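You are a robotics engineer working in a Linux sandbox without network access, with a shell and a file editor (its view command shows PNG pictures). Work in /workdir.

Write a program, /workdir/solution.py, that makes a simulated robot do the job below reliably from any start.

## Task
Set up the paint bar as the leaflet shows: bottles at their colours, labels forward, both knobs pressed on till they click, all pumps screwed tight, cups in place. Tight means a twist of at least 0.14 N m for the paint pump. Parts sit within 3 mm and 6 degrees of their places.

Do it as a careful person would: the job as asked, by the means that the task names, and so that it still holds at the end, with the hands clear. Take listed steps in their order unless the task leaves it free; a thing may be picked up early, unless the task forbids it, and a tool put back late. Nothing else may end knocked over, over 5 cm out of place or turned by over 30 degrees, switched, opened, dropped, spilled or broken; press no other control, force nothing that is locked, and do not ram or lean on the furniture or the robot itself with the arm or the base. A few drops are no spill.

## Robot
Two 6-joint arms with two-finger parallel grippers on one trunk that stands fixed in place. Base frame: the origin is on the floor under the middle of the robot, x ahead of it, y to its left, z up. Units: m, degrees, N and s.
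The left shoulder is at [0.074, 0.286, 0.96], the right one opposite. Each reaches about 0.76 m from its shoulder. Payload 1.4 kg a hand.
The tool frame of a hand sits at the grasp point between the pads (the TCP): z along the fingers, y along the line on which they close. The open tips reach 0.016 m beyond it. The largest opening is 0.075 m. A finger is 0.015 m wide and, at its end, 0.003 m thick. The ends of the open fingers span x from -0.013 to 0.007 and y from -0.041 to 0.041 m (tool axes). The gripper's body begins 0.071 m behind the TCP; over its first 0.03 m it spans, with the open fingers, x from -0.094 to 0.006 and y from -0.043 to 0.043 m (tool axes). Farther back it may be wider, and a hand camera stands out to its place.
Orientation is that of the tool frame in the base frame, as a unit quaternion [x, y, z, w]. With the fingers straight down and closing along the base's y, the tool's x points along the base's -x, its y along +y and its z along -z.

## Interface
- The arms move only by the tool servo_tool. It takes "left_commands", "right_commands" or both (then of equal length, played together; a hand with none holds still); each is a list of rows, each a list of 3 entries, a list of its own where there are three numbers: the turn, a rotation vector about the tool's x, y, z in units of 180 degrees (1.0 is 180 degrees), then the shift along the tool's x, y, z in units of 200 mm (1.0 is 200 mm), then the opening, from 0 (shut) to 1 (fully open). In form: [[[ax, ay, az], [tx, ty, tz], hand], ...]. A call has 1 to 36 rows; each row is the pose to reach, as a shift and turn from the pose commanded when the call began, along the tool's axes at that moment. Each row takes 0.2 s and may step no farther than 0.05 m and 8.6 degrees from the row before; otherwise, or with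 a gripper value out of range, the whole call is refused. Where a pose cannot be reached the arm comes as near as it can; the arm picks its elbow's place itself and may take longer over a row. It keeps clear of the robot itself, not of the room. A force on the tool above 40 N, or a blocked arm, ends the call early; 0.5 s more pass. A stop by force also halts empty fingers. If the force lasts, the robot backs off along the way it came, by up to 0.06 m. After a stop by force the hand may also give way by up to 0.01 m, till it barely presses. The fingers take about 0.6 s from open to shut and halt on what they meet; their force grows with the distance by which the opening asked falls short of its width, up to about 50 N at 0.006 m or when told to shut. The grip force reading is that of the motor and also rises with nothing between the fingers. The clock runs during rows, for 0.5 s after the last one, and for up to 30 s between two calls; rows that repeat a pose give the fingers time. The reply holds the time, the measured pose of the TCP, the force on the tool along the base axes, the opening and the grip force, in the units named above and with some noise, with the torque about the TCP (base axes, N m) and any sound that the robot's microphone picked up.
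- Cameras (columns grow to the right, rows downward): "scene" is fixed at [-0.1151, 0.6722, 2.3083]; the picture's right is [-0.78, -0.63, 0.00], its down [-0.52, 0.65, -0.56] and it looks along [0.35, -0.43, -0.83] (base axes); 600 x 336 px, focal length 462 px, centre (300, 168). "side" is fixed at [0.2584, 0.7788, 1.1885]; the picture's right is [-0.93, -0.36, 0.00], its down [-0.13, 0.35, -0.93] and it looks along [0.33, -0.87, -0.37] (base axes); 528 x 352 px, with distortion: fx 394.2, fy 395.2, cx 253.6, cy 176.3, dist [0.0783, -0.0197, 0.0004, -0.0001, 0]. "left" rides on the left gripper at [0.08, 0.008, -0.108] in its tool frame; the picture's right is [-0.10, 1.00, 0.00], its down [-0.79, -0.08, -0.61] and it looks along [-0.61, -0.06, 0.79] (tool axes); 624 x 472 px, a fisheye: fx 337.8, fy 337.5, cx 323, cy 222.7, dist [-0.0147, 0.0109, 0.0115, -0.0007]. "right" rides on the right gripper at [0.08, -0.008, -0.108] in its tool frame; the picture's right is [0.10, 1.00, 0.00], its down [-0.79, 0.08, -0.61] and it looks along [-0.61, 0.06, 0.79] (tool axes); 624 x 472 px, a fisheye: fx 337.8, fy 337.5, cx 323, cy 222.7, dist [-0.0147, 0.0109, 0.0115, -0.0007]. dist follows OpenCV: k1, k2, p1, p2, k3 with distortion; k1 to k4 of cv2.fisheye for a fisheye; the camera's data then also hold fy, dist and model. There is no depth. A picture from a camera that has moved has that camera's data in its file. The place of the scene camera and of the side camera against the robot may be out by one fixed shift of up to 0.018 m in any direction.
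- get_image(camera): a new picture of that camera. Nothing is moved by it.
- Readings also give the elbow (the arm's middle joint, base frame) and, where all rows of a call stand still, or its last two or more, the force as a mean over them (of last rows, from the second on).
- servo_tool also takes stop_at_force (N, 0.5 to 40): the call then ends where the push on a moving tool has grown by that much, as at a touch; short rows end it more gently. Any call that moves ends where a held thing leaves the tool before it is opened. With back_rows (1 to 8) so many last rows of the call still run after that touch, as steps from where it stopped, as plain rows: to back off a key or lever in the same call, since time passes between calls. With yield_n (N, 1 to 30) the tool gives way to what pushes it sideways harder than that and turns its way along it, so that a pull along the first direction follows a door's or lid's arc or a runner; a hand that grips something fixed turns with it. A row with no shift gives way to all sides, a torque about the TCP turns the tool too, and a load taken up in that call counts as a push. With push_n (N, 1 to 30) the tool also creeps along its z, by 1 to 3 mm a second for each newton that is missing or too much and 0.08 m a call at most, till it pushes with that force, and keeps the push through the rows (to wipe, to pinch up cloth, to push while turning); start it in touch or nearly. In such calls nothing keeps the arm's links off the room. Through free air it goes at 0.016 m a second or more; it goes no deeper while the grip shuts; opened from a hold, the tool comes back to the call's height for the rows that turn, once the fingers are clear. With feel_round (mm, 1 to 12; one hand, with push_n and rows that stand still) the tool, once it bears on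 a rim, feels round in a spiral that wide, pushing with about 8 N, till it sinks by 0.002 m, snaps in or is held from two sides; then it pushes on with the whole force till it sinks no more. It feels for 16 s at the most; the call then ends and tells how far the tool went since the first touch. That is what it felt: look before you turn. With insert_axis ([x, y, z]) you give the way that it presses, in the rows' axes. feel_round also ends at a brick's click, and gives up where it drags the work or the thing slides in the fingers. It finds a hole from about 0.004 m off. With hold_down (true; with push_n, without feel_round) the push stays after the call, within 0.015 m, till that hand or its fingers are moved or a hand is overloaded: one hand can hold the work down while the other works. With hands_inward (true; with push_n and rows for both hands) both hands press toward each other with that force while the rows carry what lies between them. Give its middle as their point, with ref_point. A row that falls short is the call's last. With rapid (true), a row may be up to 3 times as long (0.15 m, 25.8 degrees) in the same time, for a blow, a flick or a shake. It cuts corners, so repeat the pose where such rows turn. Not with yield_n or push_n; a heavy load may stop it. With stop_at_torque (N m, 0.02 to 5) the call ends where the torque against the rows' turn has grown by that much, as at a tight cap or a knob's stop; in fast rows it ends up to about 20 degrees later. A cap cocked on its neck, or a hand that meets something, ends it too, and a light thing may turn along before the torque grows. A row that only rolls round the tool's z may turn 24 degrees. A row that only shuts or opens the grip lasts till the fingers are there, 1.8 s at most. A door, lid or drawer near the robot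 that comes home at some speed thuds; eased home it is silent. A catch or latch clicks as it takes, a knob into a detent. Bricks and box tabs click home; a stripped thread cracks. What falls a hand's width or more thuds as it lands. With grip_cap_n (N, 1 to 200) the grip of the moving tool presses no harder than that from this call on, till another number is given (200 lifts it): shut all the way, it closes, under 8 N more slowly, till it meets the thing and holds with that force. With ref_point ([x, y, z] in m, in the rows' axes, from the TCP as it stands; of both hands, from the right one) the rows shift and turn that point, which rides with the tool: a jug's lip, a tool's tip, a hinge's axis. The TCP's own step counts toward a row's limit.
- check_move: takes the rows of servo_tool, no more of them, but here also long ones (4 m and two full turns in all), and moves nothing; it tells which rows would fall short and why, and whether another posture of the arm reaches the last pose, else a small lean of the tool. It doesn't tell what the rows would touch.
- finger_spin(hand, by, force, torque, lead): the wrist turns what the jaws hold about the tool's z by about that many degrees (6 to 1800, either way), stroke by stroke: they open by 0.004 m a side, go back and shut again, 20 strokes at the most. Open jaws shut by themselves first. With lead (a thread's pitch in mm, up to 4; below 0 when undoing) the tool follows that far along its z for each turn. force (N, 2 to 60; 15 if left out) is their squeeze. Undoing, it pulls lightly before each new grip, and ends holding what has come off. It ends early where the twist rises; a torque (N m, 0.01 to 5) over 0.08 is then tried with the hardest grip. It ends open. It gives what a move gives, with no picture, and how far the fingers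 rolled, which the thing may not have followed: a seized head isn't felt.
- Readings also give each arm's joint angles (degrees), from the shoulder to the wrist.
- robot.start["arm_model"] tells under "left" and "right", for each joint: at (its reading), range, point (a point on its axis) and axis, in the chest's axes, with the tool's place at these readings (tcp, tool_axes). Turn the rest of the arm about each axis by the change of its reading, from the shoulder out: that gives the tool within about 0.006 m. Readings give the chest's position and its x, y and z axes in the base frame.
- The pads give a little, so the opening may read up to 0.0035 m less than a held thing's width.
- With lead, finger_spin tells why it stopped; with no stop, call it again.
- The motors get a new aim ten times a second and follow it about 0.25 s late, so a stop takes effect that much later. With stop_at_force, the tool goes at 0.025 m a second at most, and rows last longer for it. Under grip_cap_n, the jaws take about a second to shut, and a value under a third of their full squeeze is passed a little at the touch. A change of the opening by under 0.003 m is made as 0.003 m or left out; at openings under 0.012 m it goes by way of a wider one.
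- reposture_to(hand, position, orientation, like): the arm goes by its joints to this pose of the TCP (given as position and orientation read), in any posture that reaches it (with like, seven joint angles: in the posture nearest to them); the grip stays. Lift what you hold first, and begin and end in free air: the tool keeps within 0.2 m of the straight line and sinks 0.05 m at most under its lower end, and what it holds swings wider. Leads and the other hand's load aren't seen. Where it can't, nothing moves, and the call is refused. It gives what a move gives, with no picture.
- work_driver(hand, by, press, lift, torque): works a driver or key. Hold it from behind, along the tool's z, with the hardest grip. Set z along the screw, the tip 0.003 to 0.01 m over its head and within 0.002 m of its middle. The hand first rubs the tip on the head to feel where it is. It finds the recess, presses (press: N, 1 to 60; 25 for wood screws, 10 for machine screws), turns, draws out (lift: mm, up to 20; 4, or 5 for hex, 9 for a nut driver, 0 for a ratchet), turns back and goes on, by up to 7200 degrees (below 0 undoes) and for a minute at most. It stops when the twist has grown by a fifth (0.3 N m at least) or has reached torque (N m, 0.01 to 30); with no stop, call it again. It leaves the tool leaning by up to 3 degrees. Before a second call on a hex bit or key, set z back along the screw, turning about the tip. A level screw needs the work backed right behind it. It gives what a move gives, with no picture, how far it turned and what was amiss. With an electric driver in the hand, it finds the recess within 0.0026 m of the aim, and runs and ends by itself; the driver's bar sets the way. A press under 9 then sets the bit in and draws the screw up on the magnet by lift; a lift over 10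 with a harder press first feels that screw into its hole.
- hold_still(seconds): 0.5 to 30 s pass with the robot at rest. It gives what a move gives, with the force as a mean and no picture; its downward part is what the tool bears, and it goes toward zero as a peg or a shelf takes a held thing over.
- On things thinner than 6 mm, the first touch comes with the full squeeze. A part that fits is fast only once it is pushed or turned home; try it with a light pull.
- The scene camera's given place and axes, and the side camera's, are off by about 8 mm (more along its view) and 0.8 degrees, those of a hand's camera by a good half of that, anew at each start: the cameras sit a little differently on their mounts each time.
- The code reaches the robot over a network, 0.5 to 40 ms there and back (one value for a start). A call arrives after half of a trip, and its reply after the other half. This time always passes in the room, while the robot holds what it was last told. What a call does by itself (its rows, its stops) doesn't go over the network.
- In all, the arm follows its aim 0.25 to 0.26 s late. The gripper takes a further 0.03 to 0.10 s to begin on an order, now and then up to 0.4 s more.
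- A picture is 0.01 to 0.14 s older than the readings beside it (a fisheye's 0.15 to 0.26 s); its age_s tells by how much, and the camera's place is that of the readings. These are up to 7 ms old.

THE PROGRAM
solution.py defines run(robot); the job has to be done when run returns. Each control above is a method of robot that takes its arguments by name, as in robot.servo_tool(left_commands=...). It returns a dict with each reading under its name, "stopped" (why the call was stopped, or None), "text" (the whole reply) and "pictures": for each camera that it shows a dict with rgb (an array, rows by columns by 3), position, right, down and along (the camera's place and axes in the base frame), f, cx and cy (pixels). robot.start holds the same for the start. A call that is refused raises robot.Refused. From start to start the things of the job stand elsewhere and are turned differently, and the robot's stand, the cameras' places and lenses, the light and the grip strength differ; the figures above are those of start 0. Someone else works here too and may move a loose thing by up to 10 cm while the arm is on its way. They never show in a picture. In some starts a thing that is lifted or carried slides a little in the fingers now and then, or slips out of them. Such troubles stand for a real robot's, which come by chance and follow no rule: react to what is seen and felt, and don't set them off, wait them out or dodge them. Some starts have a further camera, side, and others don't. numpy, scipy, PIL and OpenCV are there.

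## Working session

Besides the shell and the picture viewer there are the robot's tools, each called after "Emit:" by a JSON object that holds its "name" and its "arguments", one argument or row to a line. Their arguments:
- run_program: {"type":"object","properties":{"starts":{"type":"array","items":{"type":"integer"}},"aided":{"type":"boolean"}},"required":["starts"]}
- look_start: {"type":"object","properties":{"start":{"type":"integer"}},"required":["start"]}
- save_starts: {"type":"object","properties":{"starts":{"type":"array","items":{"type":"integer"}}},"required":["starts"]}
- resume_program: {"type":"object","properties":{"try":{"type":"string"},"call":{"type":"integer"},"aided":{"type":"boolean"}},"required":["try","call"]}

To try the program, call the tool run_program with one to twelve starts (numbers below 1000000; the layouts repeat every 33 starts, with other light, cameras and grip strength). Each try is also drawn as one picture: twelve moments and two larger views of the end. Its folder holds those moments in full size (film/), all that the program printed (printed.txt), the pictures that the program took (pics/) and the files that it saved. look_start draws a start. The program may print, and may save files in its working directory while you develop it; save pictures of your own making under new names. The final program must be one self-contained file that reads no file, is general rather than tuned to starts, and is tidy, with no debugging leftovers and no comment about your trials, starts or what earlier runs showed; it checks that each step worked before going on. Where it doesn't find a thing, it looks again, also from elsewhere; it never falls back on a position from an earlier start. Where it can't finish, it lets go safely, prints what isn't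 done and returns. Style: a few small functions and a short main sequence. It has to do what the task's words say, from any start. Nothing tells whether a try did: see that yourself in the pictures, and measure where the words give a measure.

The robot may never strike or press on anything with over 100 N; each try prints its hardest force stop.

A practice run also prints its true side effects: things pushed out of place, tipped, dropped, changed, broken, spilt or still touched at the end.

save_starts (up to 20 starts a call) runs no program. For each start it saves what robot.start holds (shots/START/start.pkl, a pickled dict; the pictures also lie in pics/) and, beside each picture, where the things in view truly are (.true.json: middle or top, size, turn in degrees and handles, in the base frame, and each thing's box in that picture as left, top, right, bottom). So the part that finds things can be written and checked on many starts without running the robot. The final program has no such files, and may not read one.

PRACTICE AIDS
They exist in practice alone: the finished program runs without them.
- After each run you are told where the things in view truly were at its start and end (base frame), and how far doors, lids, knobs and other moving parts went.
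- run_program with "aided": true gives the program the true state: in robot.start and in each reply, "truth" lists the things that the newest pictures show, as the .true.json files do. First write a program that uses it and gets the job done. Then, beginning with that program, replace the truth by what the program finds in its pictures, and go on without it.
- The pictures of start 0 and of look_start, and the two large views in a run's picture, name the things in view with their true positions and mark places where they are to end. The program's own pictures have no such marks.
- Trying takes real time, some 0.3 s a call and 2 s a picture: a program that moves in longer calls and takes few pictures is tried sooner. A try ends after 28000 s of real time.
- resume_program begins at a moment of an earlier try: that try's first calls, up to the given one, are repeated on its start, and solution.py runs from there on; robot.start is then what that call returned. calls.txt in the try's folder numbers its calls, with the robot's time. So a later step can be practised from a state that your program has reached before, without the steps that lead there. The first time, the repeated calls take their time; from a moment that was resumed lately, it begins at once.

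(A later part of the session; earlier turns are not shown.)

View /workdir/w/a.png

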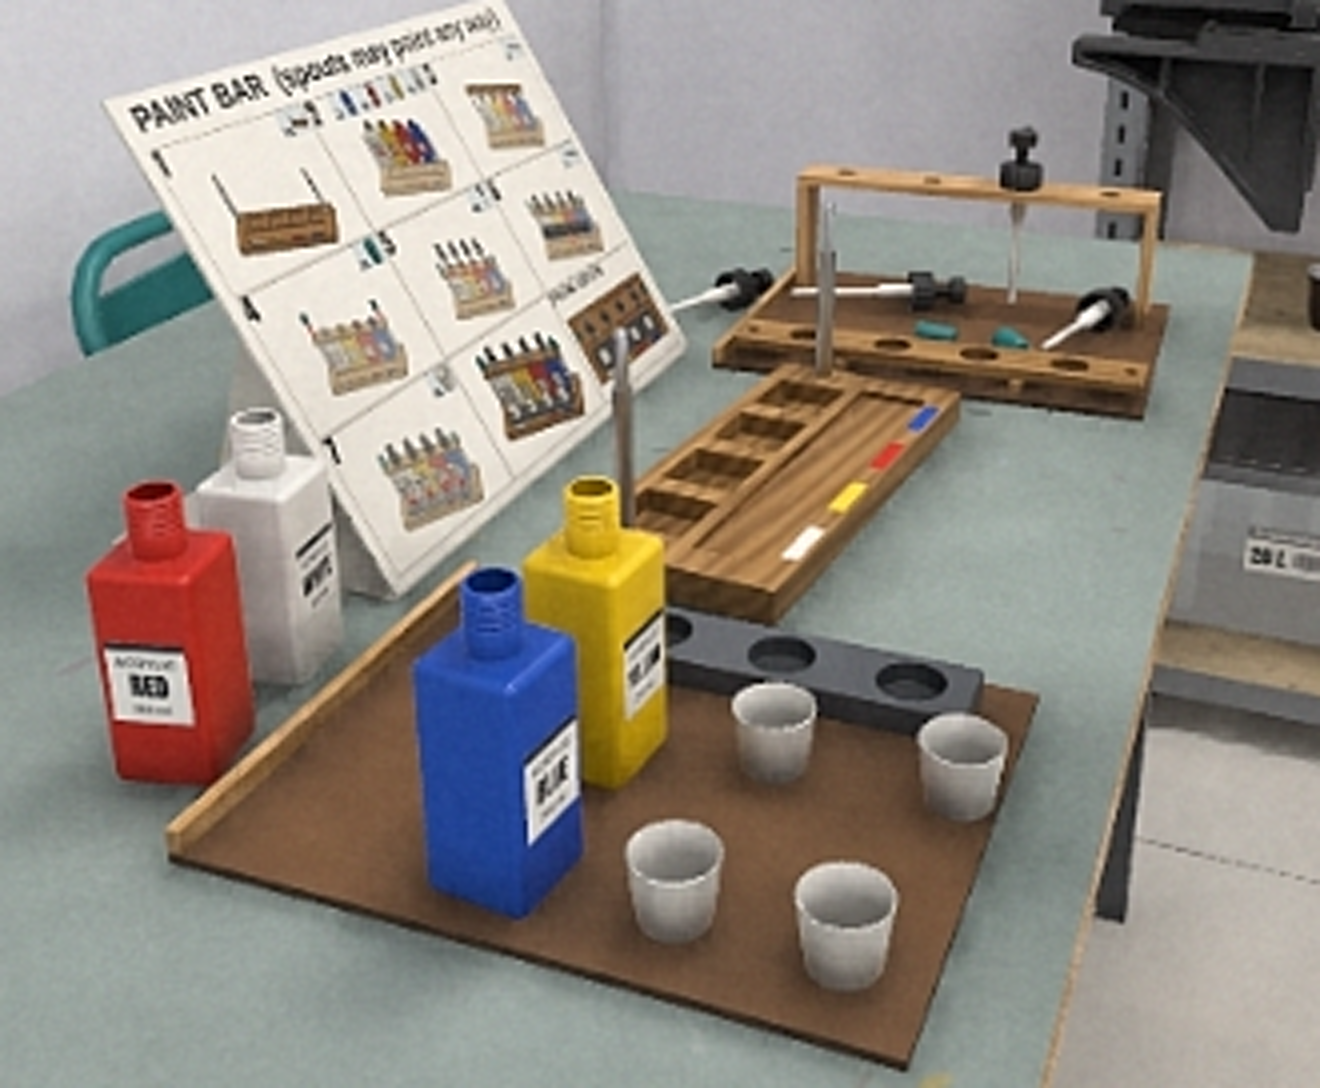

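View /workdir/w/b.png

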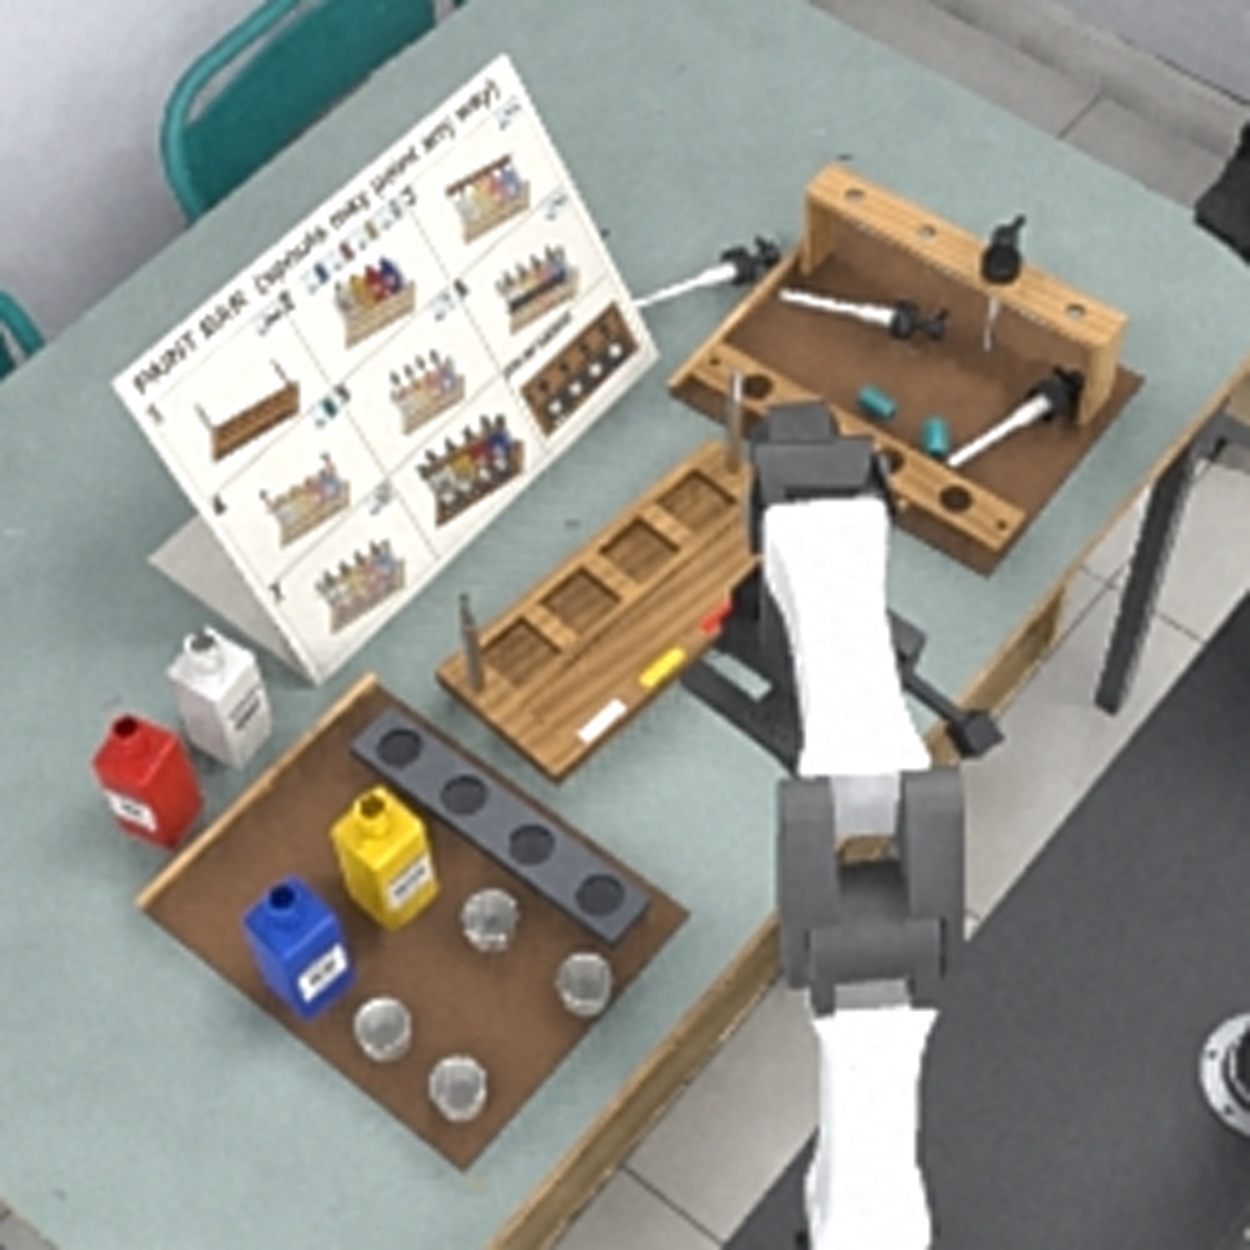

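View /workdir/w/c.png

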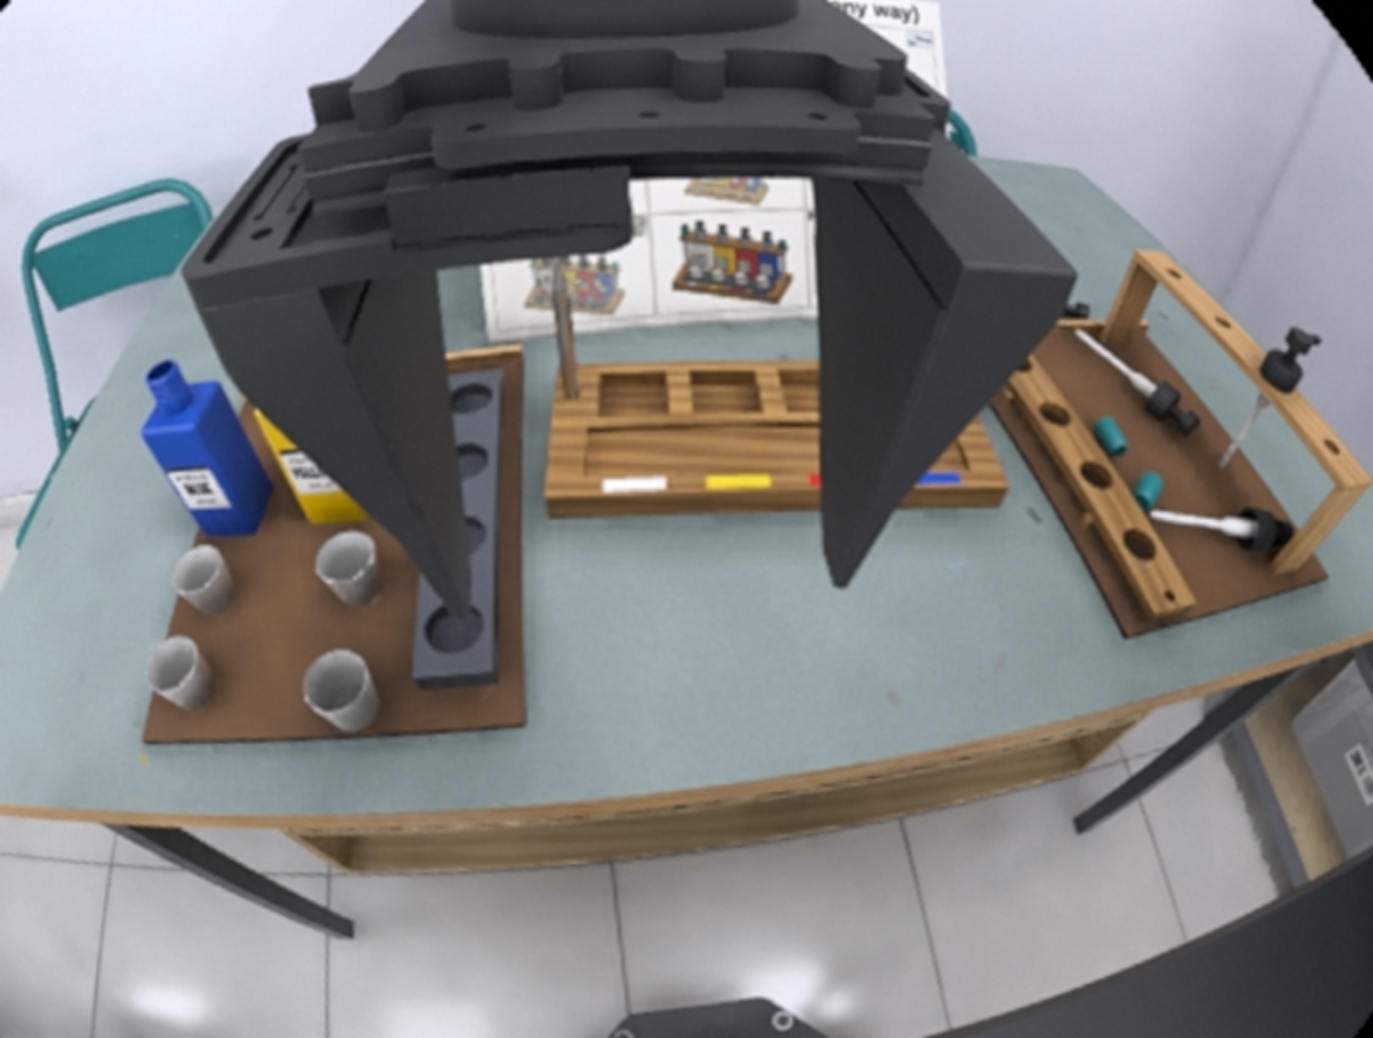

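View /workdir/w/d.png

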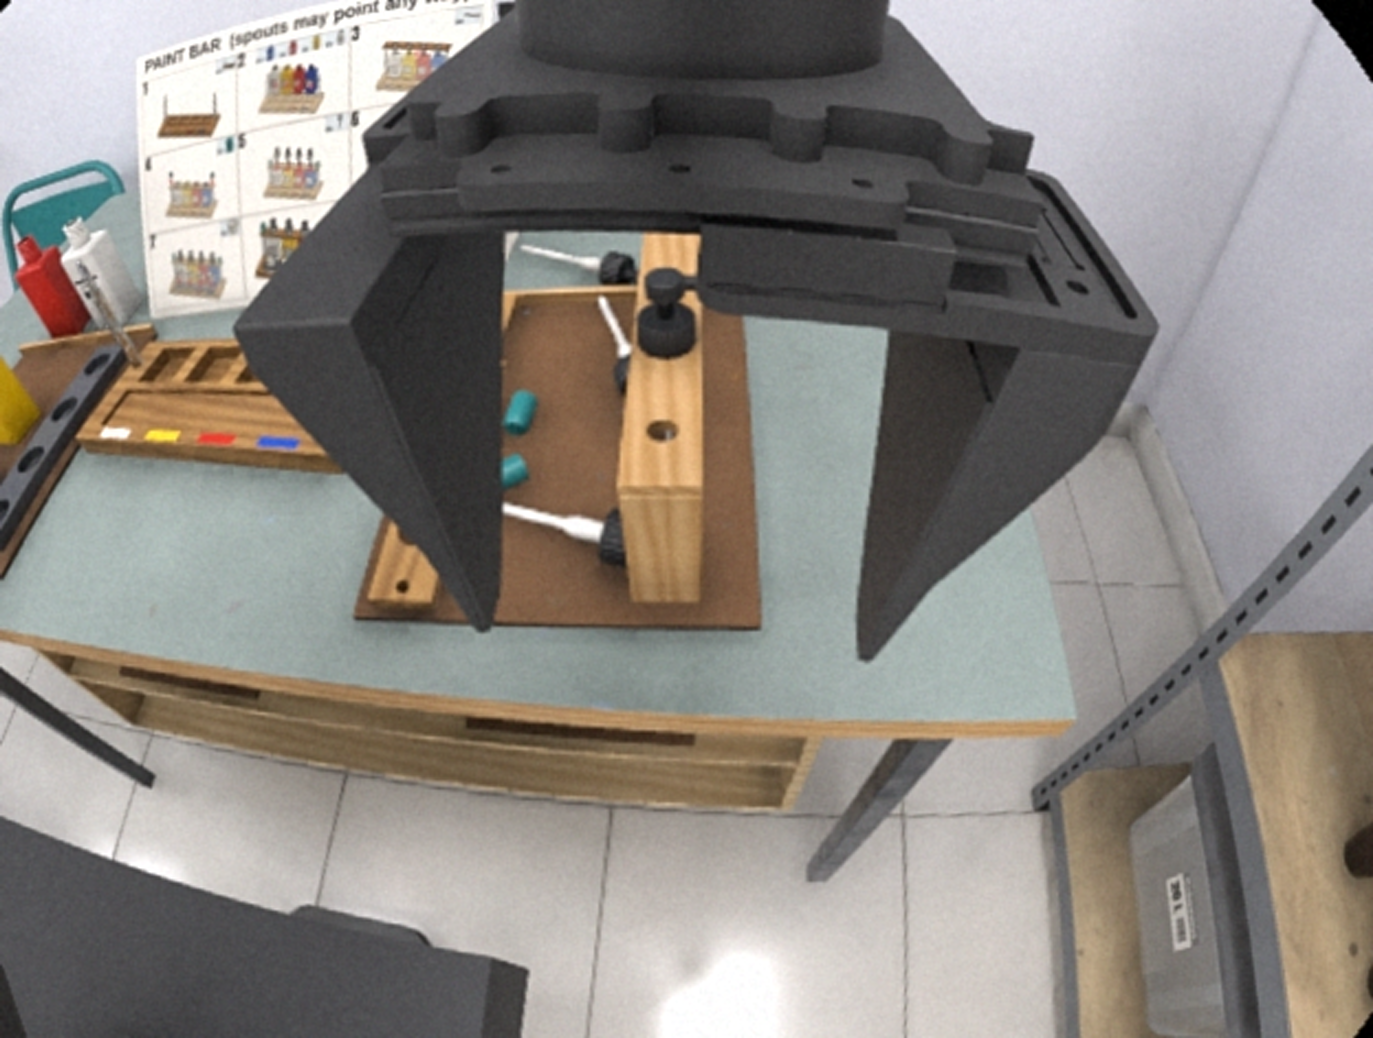

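```bash
cd /workdir; cat > w/truth.py <<'E'
import json,glob,sys,pickle
def things(s):
    out=[]
    for f in sorted(glob.glob(f'/workdir/shots/{s}/pics/*.true.json')):
        for t in json.load(open(f))['things']:
            if not any(o['name']==t['name'] and o['centre']==t['centre'] for o in out): out.append(t)
    return sorted(out,key=lambda t:t['name'])
if __name__=='__main__':
    for s in map(int,sys.argv[1:]):
        d=pickle.load(open(f'/workdir/shots/{s}/start.pkl','rb'))
        print('== start',s,d['left_position'],d['right_position'],d['chest position'],list(d['pictures']), d['pictures']['scene']['position'])
        for t in things(s): print('  ',t['name'].ljust(22),t['centre'],t['size'],t['yaw'],t['tilt'],t['foot_top_z'],{k:v for k,v in t.items() if k not in('name','centre','size','yaw','tilt','foot_top_z','box')} or '')
E
python3 w/truth.py 0 1 2 3 4 5 6 7
```

```text
== start 0 [0.2717, 0.0352, 1.0011] [0.2239, -0.5015, 0.9987] [0.0, -0.0, 0.9601] ['scene', 'right', 'left', 'side'] [-0.1151  0.6722  2.3083]
   blue paint bottle      [0.535, 0.313, 0.814] [0.048, 0.048, 0.136] -96.0 0 [0.746, 0.882] 
   cup rail               [0.51, 0.137, 0.754] [0.26, 0.046, 0.016] 0.0 0 [0.746, 0.762] 
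   neck plate             [0.511, -0.309, 0.758] [0.306, 0.042, 0.008] 2.0 0 [0.754, 0.762] 
   paint bar base         [0.553, -0.079, 0.816] [0.312, 0.134, 0.152] -95.0 0 [0.74, 0.891] 
   paint pump             [0.424, -0.411, 0.761] [0.033, 0.044, 0.143] -14.0 90 [0.739, 0.782] 
   paint pump             [0.486, -0.473, 0.823] [0.033, 0.044, 0.143] 2.0 0 [0.752, 0.895] 
   paint pump             [0.591, -0.43, 0.761] [0.033, 0.044, 0.143] -67.0 90 [0.739, 0.782] 
   paint pump             [0.727, -0.374, 0.755] [0.033, 0.044, 0.143] -25.0 90 [0.733, 0.776] 
   portion cup            [0.46, 0.313, 0.762] [0.038, 0.038, 0.032] -90.0 0 [0.746, 0.778] 
   portion cup            [0.457, 0.204, 0.762] [0.038, 0.038, 0.032] 136.0 0 [0.746, 0.778] 
   portion cup            [0.39, 0.313, 0.762] [0.038, 0.038, 0.032] -90.0 0 [0.746, 0.778] 
   portion cup            [0.372, 0.199, 0.762] [0.038, 0.038, 0.032] 154.0 0 [0.746, 0.778] 
   post knob              [0.463, -0.357, 0.755] [0.019, 0.019, 0.03] 37.0 90 [0.742, 0.767] 
   red paint bottle       [0.717, 0.285, 0.808] [0.048, 0.048, 0.136] -167.0 0 [0.74, 0.876] 
   white paint bottle     [0.726, 0.201, 0.808] [0.048, 0.048, 0.136] -83.0 0 [0.74, 0.876] 
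   yellow paint bottle    [0.535, 0.225, 0.814] [0.048, 0.048, 0.136] -94.0 0 [0.746, 0.882] 
== start 1 [0.3148, 0.108, 0.9661] [0.2897, -0.1653, 1.0259] [-0.0001, 0.0, 0.9601] ['scene', 'right', 'left', 'side'] [ 0.9311 -0.7829  1.798 ]
   blue paint bottle      [0.45, 0.355, 0.814] [0.048, 0.048, 0.136] -13.0 0 [0.746, 0.882] 
   cup rail               [0.303, 0.119, 0.753] [0.26, 0.046, 0.016] 97.0 2 [0.74, 0.766] 
   neck plate             [0.411, -0.248, 0.758] [0.306, 0.042, 0.008] 0.0 0 [0.754, 0.762] 
   paint bar base         [0.448, -0.038, 0.816] [0.312, 0.134, 0.152] -90.0 0 [0.74, 0.891] 
   paint pump             [0.285, -0.382, 0.758] [0.033, 0.044, 0.143] -132.0 90 [0.731, 0.785] 
   paint pump             [0.369, -0.371, 0.761] [0.033, 0.044, 0.143] -163.0 90 [0.739, 0.782] 
   paint pump             [0.488, -0.354, 0.761] [0.033, 0.044, 0.143] 166.0 90 [0.739, 0.782] 
   paint pump             [0.641, -0.39, 0.749] [0.033, 0.044, 0.143] -7.0 82 [0.712, 0.785] 
   portion cup            [0.384, 0.355, 0.762] [0.038, 0.038, 0.032] 158.0 0 [0.746, 0.778] 
   portion cup            [0.383, 0.255, 0.762] [0.038, 0.038, 0.032] 4.0 0 [0.746, 0.778] 
   portion cup            [0.29, 0.363, 0.762] [0.038, 0.038, 0.032] -90.0 0 [0.746, 0.778] 
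   portion cup            [0.29, 0.283, 0.762] [0.038, 0.038, 0.032] -90.0 0 [0.746, 0.778] 
   post knob              [0.305, -0.317, 0.761] [0.019, 0.019, 0.03] -90.0 0 [0.746, 0.776] 
   red paint bottle       [0.525, 0.363, 0.814] [0.048, 0.048, 0.136] -87.0 0 [0.746, 0.882] 
   white paint bottle     [0.611, 0.246, 0.808] [0.048, 0.048, 0.136] -17.0 0 [0.74, 0.876] 
   yellow paint bottle    [0.46, 0.269, 0.814] [0.048, 0.048, 0.136] -89.0 0 [0.746, 0.882] 
== start 2 [0.2717, 0.026, 0.9659] [0.3161, -0.3222, 0.9647] [0.0, 0.0, 0.96] ['scene', 'right', 'left', 'side'] [-0.0815  0.5789  1.8856]
   blue paint bottle      [0.435, 0.313, 0.814] [0.048, 0.048, 0.136] -96.0 0 [0.746, 0.882] 
   cup rail               [0.41, 0.137, 0.754] [0.26, 0.046, 0.016] 0.0 0 [0.746, 0.762] 
   neck plate             [0.421, -0.294, 0.758] [0.306, 0.042, 0.008] -1.0 0 [0.754, 0.762] 
   paint bar base         [0.453, -0.077, 0.816] [0.312, 0.134, 0.152] -90.0 0 [0.74, 0.891] 
   paint pump             [0.283, -0.49, 0.761] [0.033, 0.044, 0.143] 94.0 90 [0.739, 0.782] 
   paint pump             [0.43, -0.493, 0.755] [0.033, 0.044, 0.143] -13.0 90 [0.733, 0.776] 
   paint pump             [0.475, -0.4, 0.761] [0.033, 0.044, 0.143] 5.0 90 [0.739, 0.782] 
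   paint pump             [0.572, -0.417, 0.762] [0.033, 0.044, 0.143] -48.0 90 [0.743, 0.781] 
   portion cup            [0.36, 0.313, 0.762] [0.038, 0.038, 0.032] -90.0 0 [0.746, 0.778] 
   portion cup            [0.372, 0.199, 0.762] [0.038, 0.038, 0.032] -8.0 0 [0.746, 0.778] 
   portion cup            [0.29, 0.313, 0.762] [0.038, 0.038, 0.032] -90.0 0 [0.746, 0.778] 
   portion cup            [0.266, 0.232, 0.762] [0.038, 0.038, 0.032] -149.0 0 [0.746, 0.778] 
   post knob              [0.336, -0.383, 0.755] [0.019, 0.019, 0.03] -118.0 90 [0.742, 0.767] 
   red paint bottle       [0.525, 0.313, 0.814] [0.048, 0.048, 0.136] -87.0 0 [0.746, 0.882] 
   white paint bottle     [0.618, 0.222, 0.808] [0.048, 0.048, 0.136] 54.0 0 [0.74, 0.876] 
   yellow paint bottle    [0.434, 0.201, 0.814] [0.048, 0.048, 0.136] 4.0 0 [0.746, 0.882] 
== start 3 [0.2959, 0.4106, 0.9632] [0.2193, -0.5085, 0.9652] [-0.0, -0.0, 0.96] ['scene', 'right', 'left', 'side'] [ 0.3026 -0.8422  1.4536]
   blue paint bottle      [0.572, 0.295, 0.814] [0.048, 0.048, 0.136] -113.0 0 [0.746, 0.882] 
   cup rail               [0.512, 0.068, 0.752] [0.26, 0.046, 0.016] -14.0 4 [0.74, 0.764] 
   neck plate             [0.561, -0.298, 0.758] [0.306, 0.042, 0.008] 0.0 0 [0.754, 0.762] 
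   paint bar base         [0.556, -0.137, 0.816] [0.312, 0.134, 0.152] -176.0 0 [0.74, 0.891] 
   paint pump             [0.427, -0.427, 0.761] [0.033, 0.044, 0.143] -178.0 90 [0.739, 0.782] 
   paint pump             [0.55, -0.529, 0.749] [0.033, 0.044, 0.143] -79.0 82 [0.712, 0.785] 
   paint pump             [0.662, -0.486, 0.761] [0.033, 0.044, 0.143] -178.0 90 [0.739, 0.782] 
   paint pump             [0.742, -0.423, 0.757] [0.033, 0.044, 0.143] 4.0 93 [0.731, 0.783] 
   portion cup            [0.497, 0.31, 0.762] [0.038, 0.038, 0.032] -88.0 0 [0.746, 0.778] 
   portion cup            [0.485, 0.228, 0.762] [0.038, 0.038, 0.032] 127.0 0 [0.746, 0.778] 
   portion cup            [0.42, 0.338, 0.762] [0.038, 0.038, 0.032] 63.0 0 [0.746, 0.778] 
   portion cup            [0.415, 0.207, 0.762] [0.038, 0.038, 0.032] -39.0 0 [0.746, 0.778] 
   post knob              [0.477, -0.391, 0.755] [0.019, 0.019, 0.03] -133.0 90 [0.742, 0.767] 
   red paint bottle       [0.773, 0.232, 0.808] [0.048, 0.048, 0.136] -7.0 0 [0.74, 0.876] 
   white paint bottle     [0.67, 0.212, 0.814] [0.048, 0.048, 0.136] 130.0 0 [0.746, 0.882] 
   yellow paint bottle    [0.576, 0.225, 0.814] [0.048, 0.048, 0.136] -92.0 0 [0.746, 0.882] 
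== start 4 [0.3279, 0.5237, 0.9558] [0.2605, -0.4622, 1.0162] [-0.0, -0.0, 0.9602] ['scene', 'right', 'left', 'side'] [0.7749 0.806  1.4145]
   blue paint bottle      [0.563, 0.442, 0.814] [0.048, 0.048, 0.136] -42.0 0 [0.746, 0.882] 
   cup rail               [0.51, 0.237, 0.754] [0.26, 0.046, 0.016] 0.0 0 [0.746, 0.762] 
   neck plate             [0.511, -0.198, 0.758] [0.306, 0.042, 0.008] 0.0 0 [0.754, 0.762] 
   paint bar base         [0.576, 0.02, 0.816] [0.312, 0.134, 0.152] -88.0 0 [0.74, 0.891] 
   paint pump             [0.404, -0.391, 0.761] [0.033, 0.044, 0.143] 148.0 90 [0.739, 0.782] 
   paint pump             [0.497, -0.307, 0.761] [0.033, 0.044, 0.143] -3.0 90 [0.739, 0.782] 
   paint pump             [0.548, -0.392, 0.761] [0.033, 0.044, 0.143] 91.0 90 [0.739, 0.782] 
   paint pump             [0.713, -0.345, 0.755] [0.033, 0.044, 0.143] -17.0 90 [0.733, 0.776] 
   portion cup            [0.48, 0.424, 0.762] [0.038, 0.038, 0.032] -151.0 0 [0.746, 0.778] 
   portion cup            [0.466, 0.322, 0.762] [0.038, 0.038, 0.032] 21.0 0 [0.746, 0.778] 
   portion cup            [0.39, 0.413, 0.762] [0.038, 0.038, 0.032] -90.0 0 [0.746, 0.778] 
   portion cup            [0.361, 0.326, 0.762] [0.038, 0.038, 0.032] 119.0 0 [0.746, 0.778] 
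   post knob              [0.387, -0.247, 0.755] [0.019, 0.019, 0.03] -119.0 90 [0.742, 0.767] 
   red paint bottle       [0.723, 0.358, 0.808] [0.048, 0.048, 0.136] 98.0 0 [0.74, 0.876] 
   white paint bottle     [0.625, 0.325, 0.814] [0.048, 0.048, 0.136] -85.0 0 [0.746, 0.882] 
   yellow paint bottle    [0.535, 0.325, 0.814] [0.048, 0.048, 0.136] -94.0 0 [0.746, 0.882] 
== start 5 [0.2881, 0.4271, 0.9638] [0.232, -0.4944, 1.0196] [-0.0, -0.0001, 0.9599] ['scene', 'right', 'left', 'side'] [ 0.3295 -0.8413  1.4263]
   blue paint bottle      [0.575, 0.305, 0.814] [0.048, 0.048, 0.136] 97.0 0 [0.746, 0.882] 
   cup rail               [0.549, 0.136, 0.754] [0.26, 0.046, 0.016] 3.0 0 [0.746, 0.762] 
   neck plate             [0.561, -0.298, 0.758] [0.306, 0.042, 0.008] 0.0 0 [0.754, 0.762] 
   paint bar base         [0.548, -0.051, 0.816] [0.312, 0.134, 0.152] -173.0 0 [0.74, 0.891] 
   paint pump             [0.457, -0.46, 0.823] [0.033, 0.044, 0.143] 0.0 0 [0.752, 0.895] 
   paint pump             [0.533, -0.437, 0.761] [0.033, 0.044, 0.143] -151.0 90 [0.739, 0.782] 
   paint pump             [0.642, -0.403, 0.761] [0.033, 0.044, 0.143] -11.0 90 [0.739, 0.782] 
   paint pump             [0.708, -0.406, 0.761] [0.033, 0.044, 0.143] -151.0 90 [0.739, 0.782] 
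   portion cup            [0.486, 0.3, 0.762] [0.038, 0.038, 0.032] 124.0 0 [0.746, 0.778] 
   portion cup            [0.494, 0.229, 0.762] [0.038, 0.038, 0.032] -87.0 0 [0.746, 0.778] 
   portion cup            [0.42, 0.305, 0.762] [0.038, 0.038, 0.032] -87.0 0 [0.746, 0.778] 
   portion cup            [0.424, 0.225, 0.762] [0.038, 0.038, 0.032] -87.0 0 [0.746, 0.778] 
   post knob              [0.417, -0.359, 0.755] [0.019, 0.019, 0.03] 129.0 90 [0.742, 0.767] 
   red paint bottle       [0.771, 0.286, 0.808] [0.048, 0.048, 0.136] 66.0 0 [0.74, 0.876] 
   white paint bottle     [0.763, 0.186, 0.808] [0.048, 0.048, 0.136] 73.0 0 [0.74, 0.876] 
   yellow paint bottle    [0.57, 0.225, 0.814] [0.048, 0.048, 0.136] -91.0 0 [0.746, 0.882] 
== start 6 [0.2916, 0.4127, 0.9984] [0.3242, -0.2234, 1.0001] [0.0001, 0.0, 0.96] ['scene', 'right', 'left', 'side'] [ 0.1158 -0.4906  1.7283]
   blue paint bottle      [0.534, 0.322, 0.814] [0.048, 0.048, 0.136] -4.0 0 [0.746, 0.882] 
   cup rail               [0.49, 0.137, 0.754] [0.26, 0.046, 0.016] 0.0 0 [0.746, 0.762] 
   neck plate             [0.521, -0.293, 0.758] [0.306, 0.042, 0.008] -1.0 0 [0.754, 0.762] 
   paint bar base         [0.505, -0.075, 0.816] [0.312, 0.134, 0.152] 87.0 0 [0.74, 0.891] 
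   paint pump             [0.397, -0.514, 0.758] [0.033, 0.044, 0.143] -112.0 90 [0.731, 0.785] 
   paint pump             [0.487, -0.455, 0.823] [0.033, 0.044, 0.143] -1.0 0 [0.752, 0.895] 
   paint pump             [0.546, -0.481, 0.761] [0.033, 0.044, 0.143] 91.0 90 [0.739, 0.782] 
   paint pump             [0.693, -0.426, 0.757] [0.033, 0.044, 0.143] -9.0 90 [0.736, 0.779] 
   portion cup            [0.44, 0.313, 0.762] [0.038, 0.038, 0.032] -90.0 0 [0.746, 0.778] 
   portion cup            [0.422, 0.214, 0.762] [0.038, 0.038, 0.032] -177.0 0 [0.746, 0.778] 
   portion cup            [0.354, 0.276, 0.762] [0.038, 0.038, 0.032] -6.0 0 [0.746, 0.778] 
   portion cup            [0.36, 0.198, 0.762] [0.038, 0.038, 0.032] 115.0 0 [0.746, 0.778] 
   post knob              [0.345, -0.334, 0.749] [0.019, 0.019, 0.03] 120.0 90 [0.736, 0.761] 
   red paint bottle       [0.724, 0.292, 0.808] [0.048, 0.048, 0.136] -104.0 0 [0.74, 0.876] 
   white paint bottle     [0.705, 0.211, 0.808] [0.048, 0.048, 0.136] -26.0 0 [0.74, 0.876] 
   yellow paint bottle    [0.547, 0.206, 0.814] [0.048, 0.048, 0.136] -22.0 0 [0.746, 0.882] 
== start 7 [0.1715, 0.5326, 0.9659] [0.3127, -0.3622, 0.9622] [-0.0001, -0.0, 0.9601] ['scene', 'right', 'left', 'side'] [0.2896 0.8021 1.5911]
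   blue paint bottle      [0.491, 0.616, 0.814] [0.048, 0.048, 0.136] 128.0 0 [0.746, 0.882] 
   cup rail               [0.452, 0.428, 0.754] [0.26, 0.046, 0.016] -2.0 0 [0.746, 0.762] 
   neck plate             [0.445, 0.003, 0.758] [0.306, 0.042, 0.008] -2.0 0 [0.754, 0.762] 
   paint bar base         [0.425, 0.246, 0.816] [0.312, 0.134, 0.152] 179.0 0 [0.74, 0.891] 
   paint pump             [0.307, -0.186, 0.755] [0.033, 0.044, 0.143] -91.0 90 [0.733, 0.776] 
   paint pump             [0.45, -0.215, 0.753] [0.033, 0.044, 0.143] -82.0 83 [0.717, 0.789] 
   paint pump             [0.5, -0.112, 0.761] [0.033, 0.044, 0.143] -107.0 90 [0.739, 0.782] 
   paint pump             [0.606, -0.163, 0.817] [0.033, 0.044, 0.143] -70.0 16 [0.741, 0.893] 
   portion cup            [0.399, 0.603, 0.762] [0.038, 0.038, 0.032] 4.0 0 [0.746, 0.778] 
   portion cup            [0.406, 0.526, 0.762] [0.038, 0.038, 0.032] -92.0 0 [0.746, 0.778] 
   portion cup            [0.322, 0.592, 0.762] [0.038, 0.038, 0.032] 65.0 0 [0.746, 0.778] 
   portion cup            [0.336, 0.529, 0.762] [0.038, 0.038, 0.032] -92.0 0 [0.746, 0.778] 
   post knob              [0.383, -0.037, 0.755] [0.019, 0.019, 0.03] 73.0 90 [0.742, 0.767] 
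   red paint bottle       [0.573, 0.6, 0.814] [0.048, 0.048, 0.136] -89.0 0 [0.746, 0.882] 
   white paint bottle     [0.669, 0.561, 0.808] [0.048, 0.048, 0.136] 61.0 0 [0.74, 0.876] 
   yellow paint bottle    [0.48, 0.515, 0.814] [0.048, 0.048, 0.136] -96.0 0 [0.746, 0.882] 
```

```bash
cd /workdir; cat > w/sheet.py <<'E'
import sys, cv2, numpy as np
def sheet(ims,cols,out,labels=None):
    h=max(i.shape[0] for i in ims); w=max(i.shape[1] for i in ims)
    rows=(len(ims)+cols-1)//cols
    S=np.zeros((rows*h,cols*w,3),np.uint8)
    for k,i in enumerate(ims):
        r,c=divmod(k,cols); S[r*h:r*h+i.shape[0],c*w:c*w+i.shape[1]]=i
        if labels: cv2.putText(S,str(labels[k]),(c*w+5,r*h+20),0,0.6,(0,255,255),2)
    cv2.imwrite(out,S)
if __name__=='__main__':
    sheet([cv2.imread(f) for f in sys.argv[3:]],int(sys.argv[2]),sys.argv[1],[f.split('/')[-1][:-4] if 'shots' not in f else f.split('/')[1] for f in sys.argv[3:]])
E
python3 w/sheet.py w/a.png 3 $(for i in 1 2 3 4 5 6 7 8 9 10 11 12; do echo shots/$i/pics/000_scene.png; done)
python3 w/sheet.py w/b.png 3 $(for i in 1 2 3 4 5 6 7 8 9 10 11 12; do echo shots/$i/pics/000_side.png; done)
```

```text
(no output)
```

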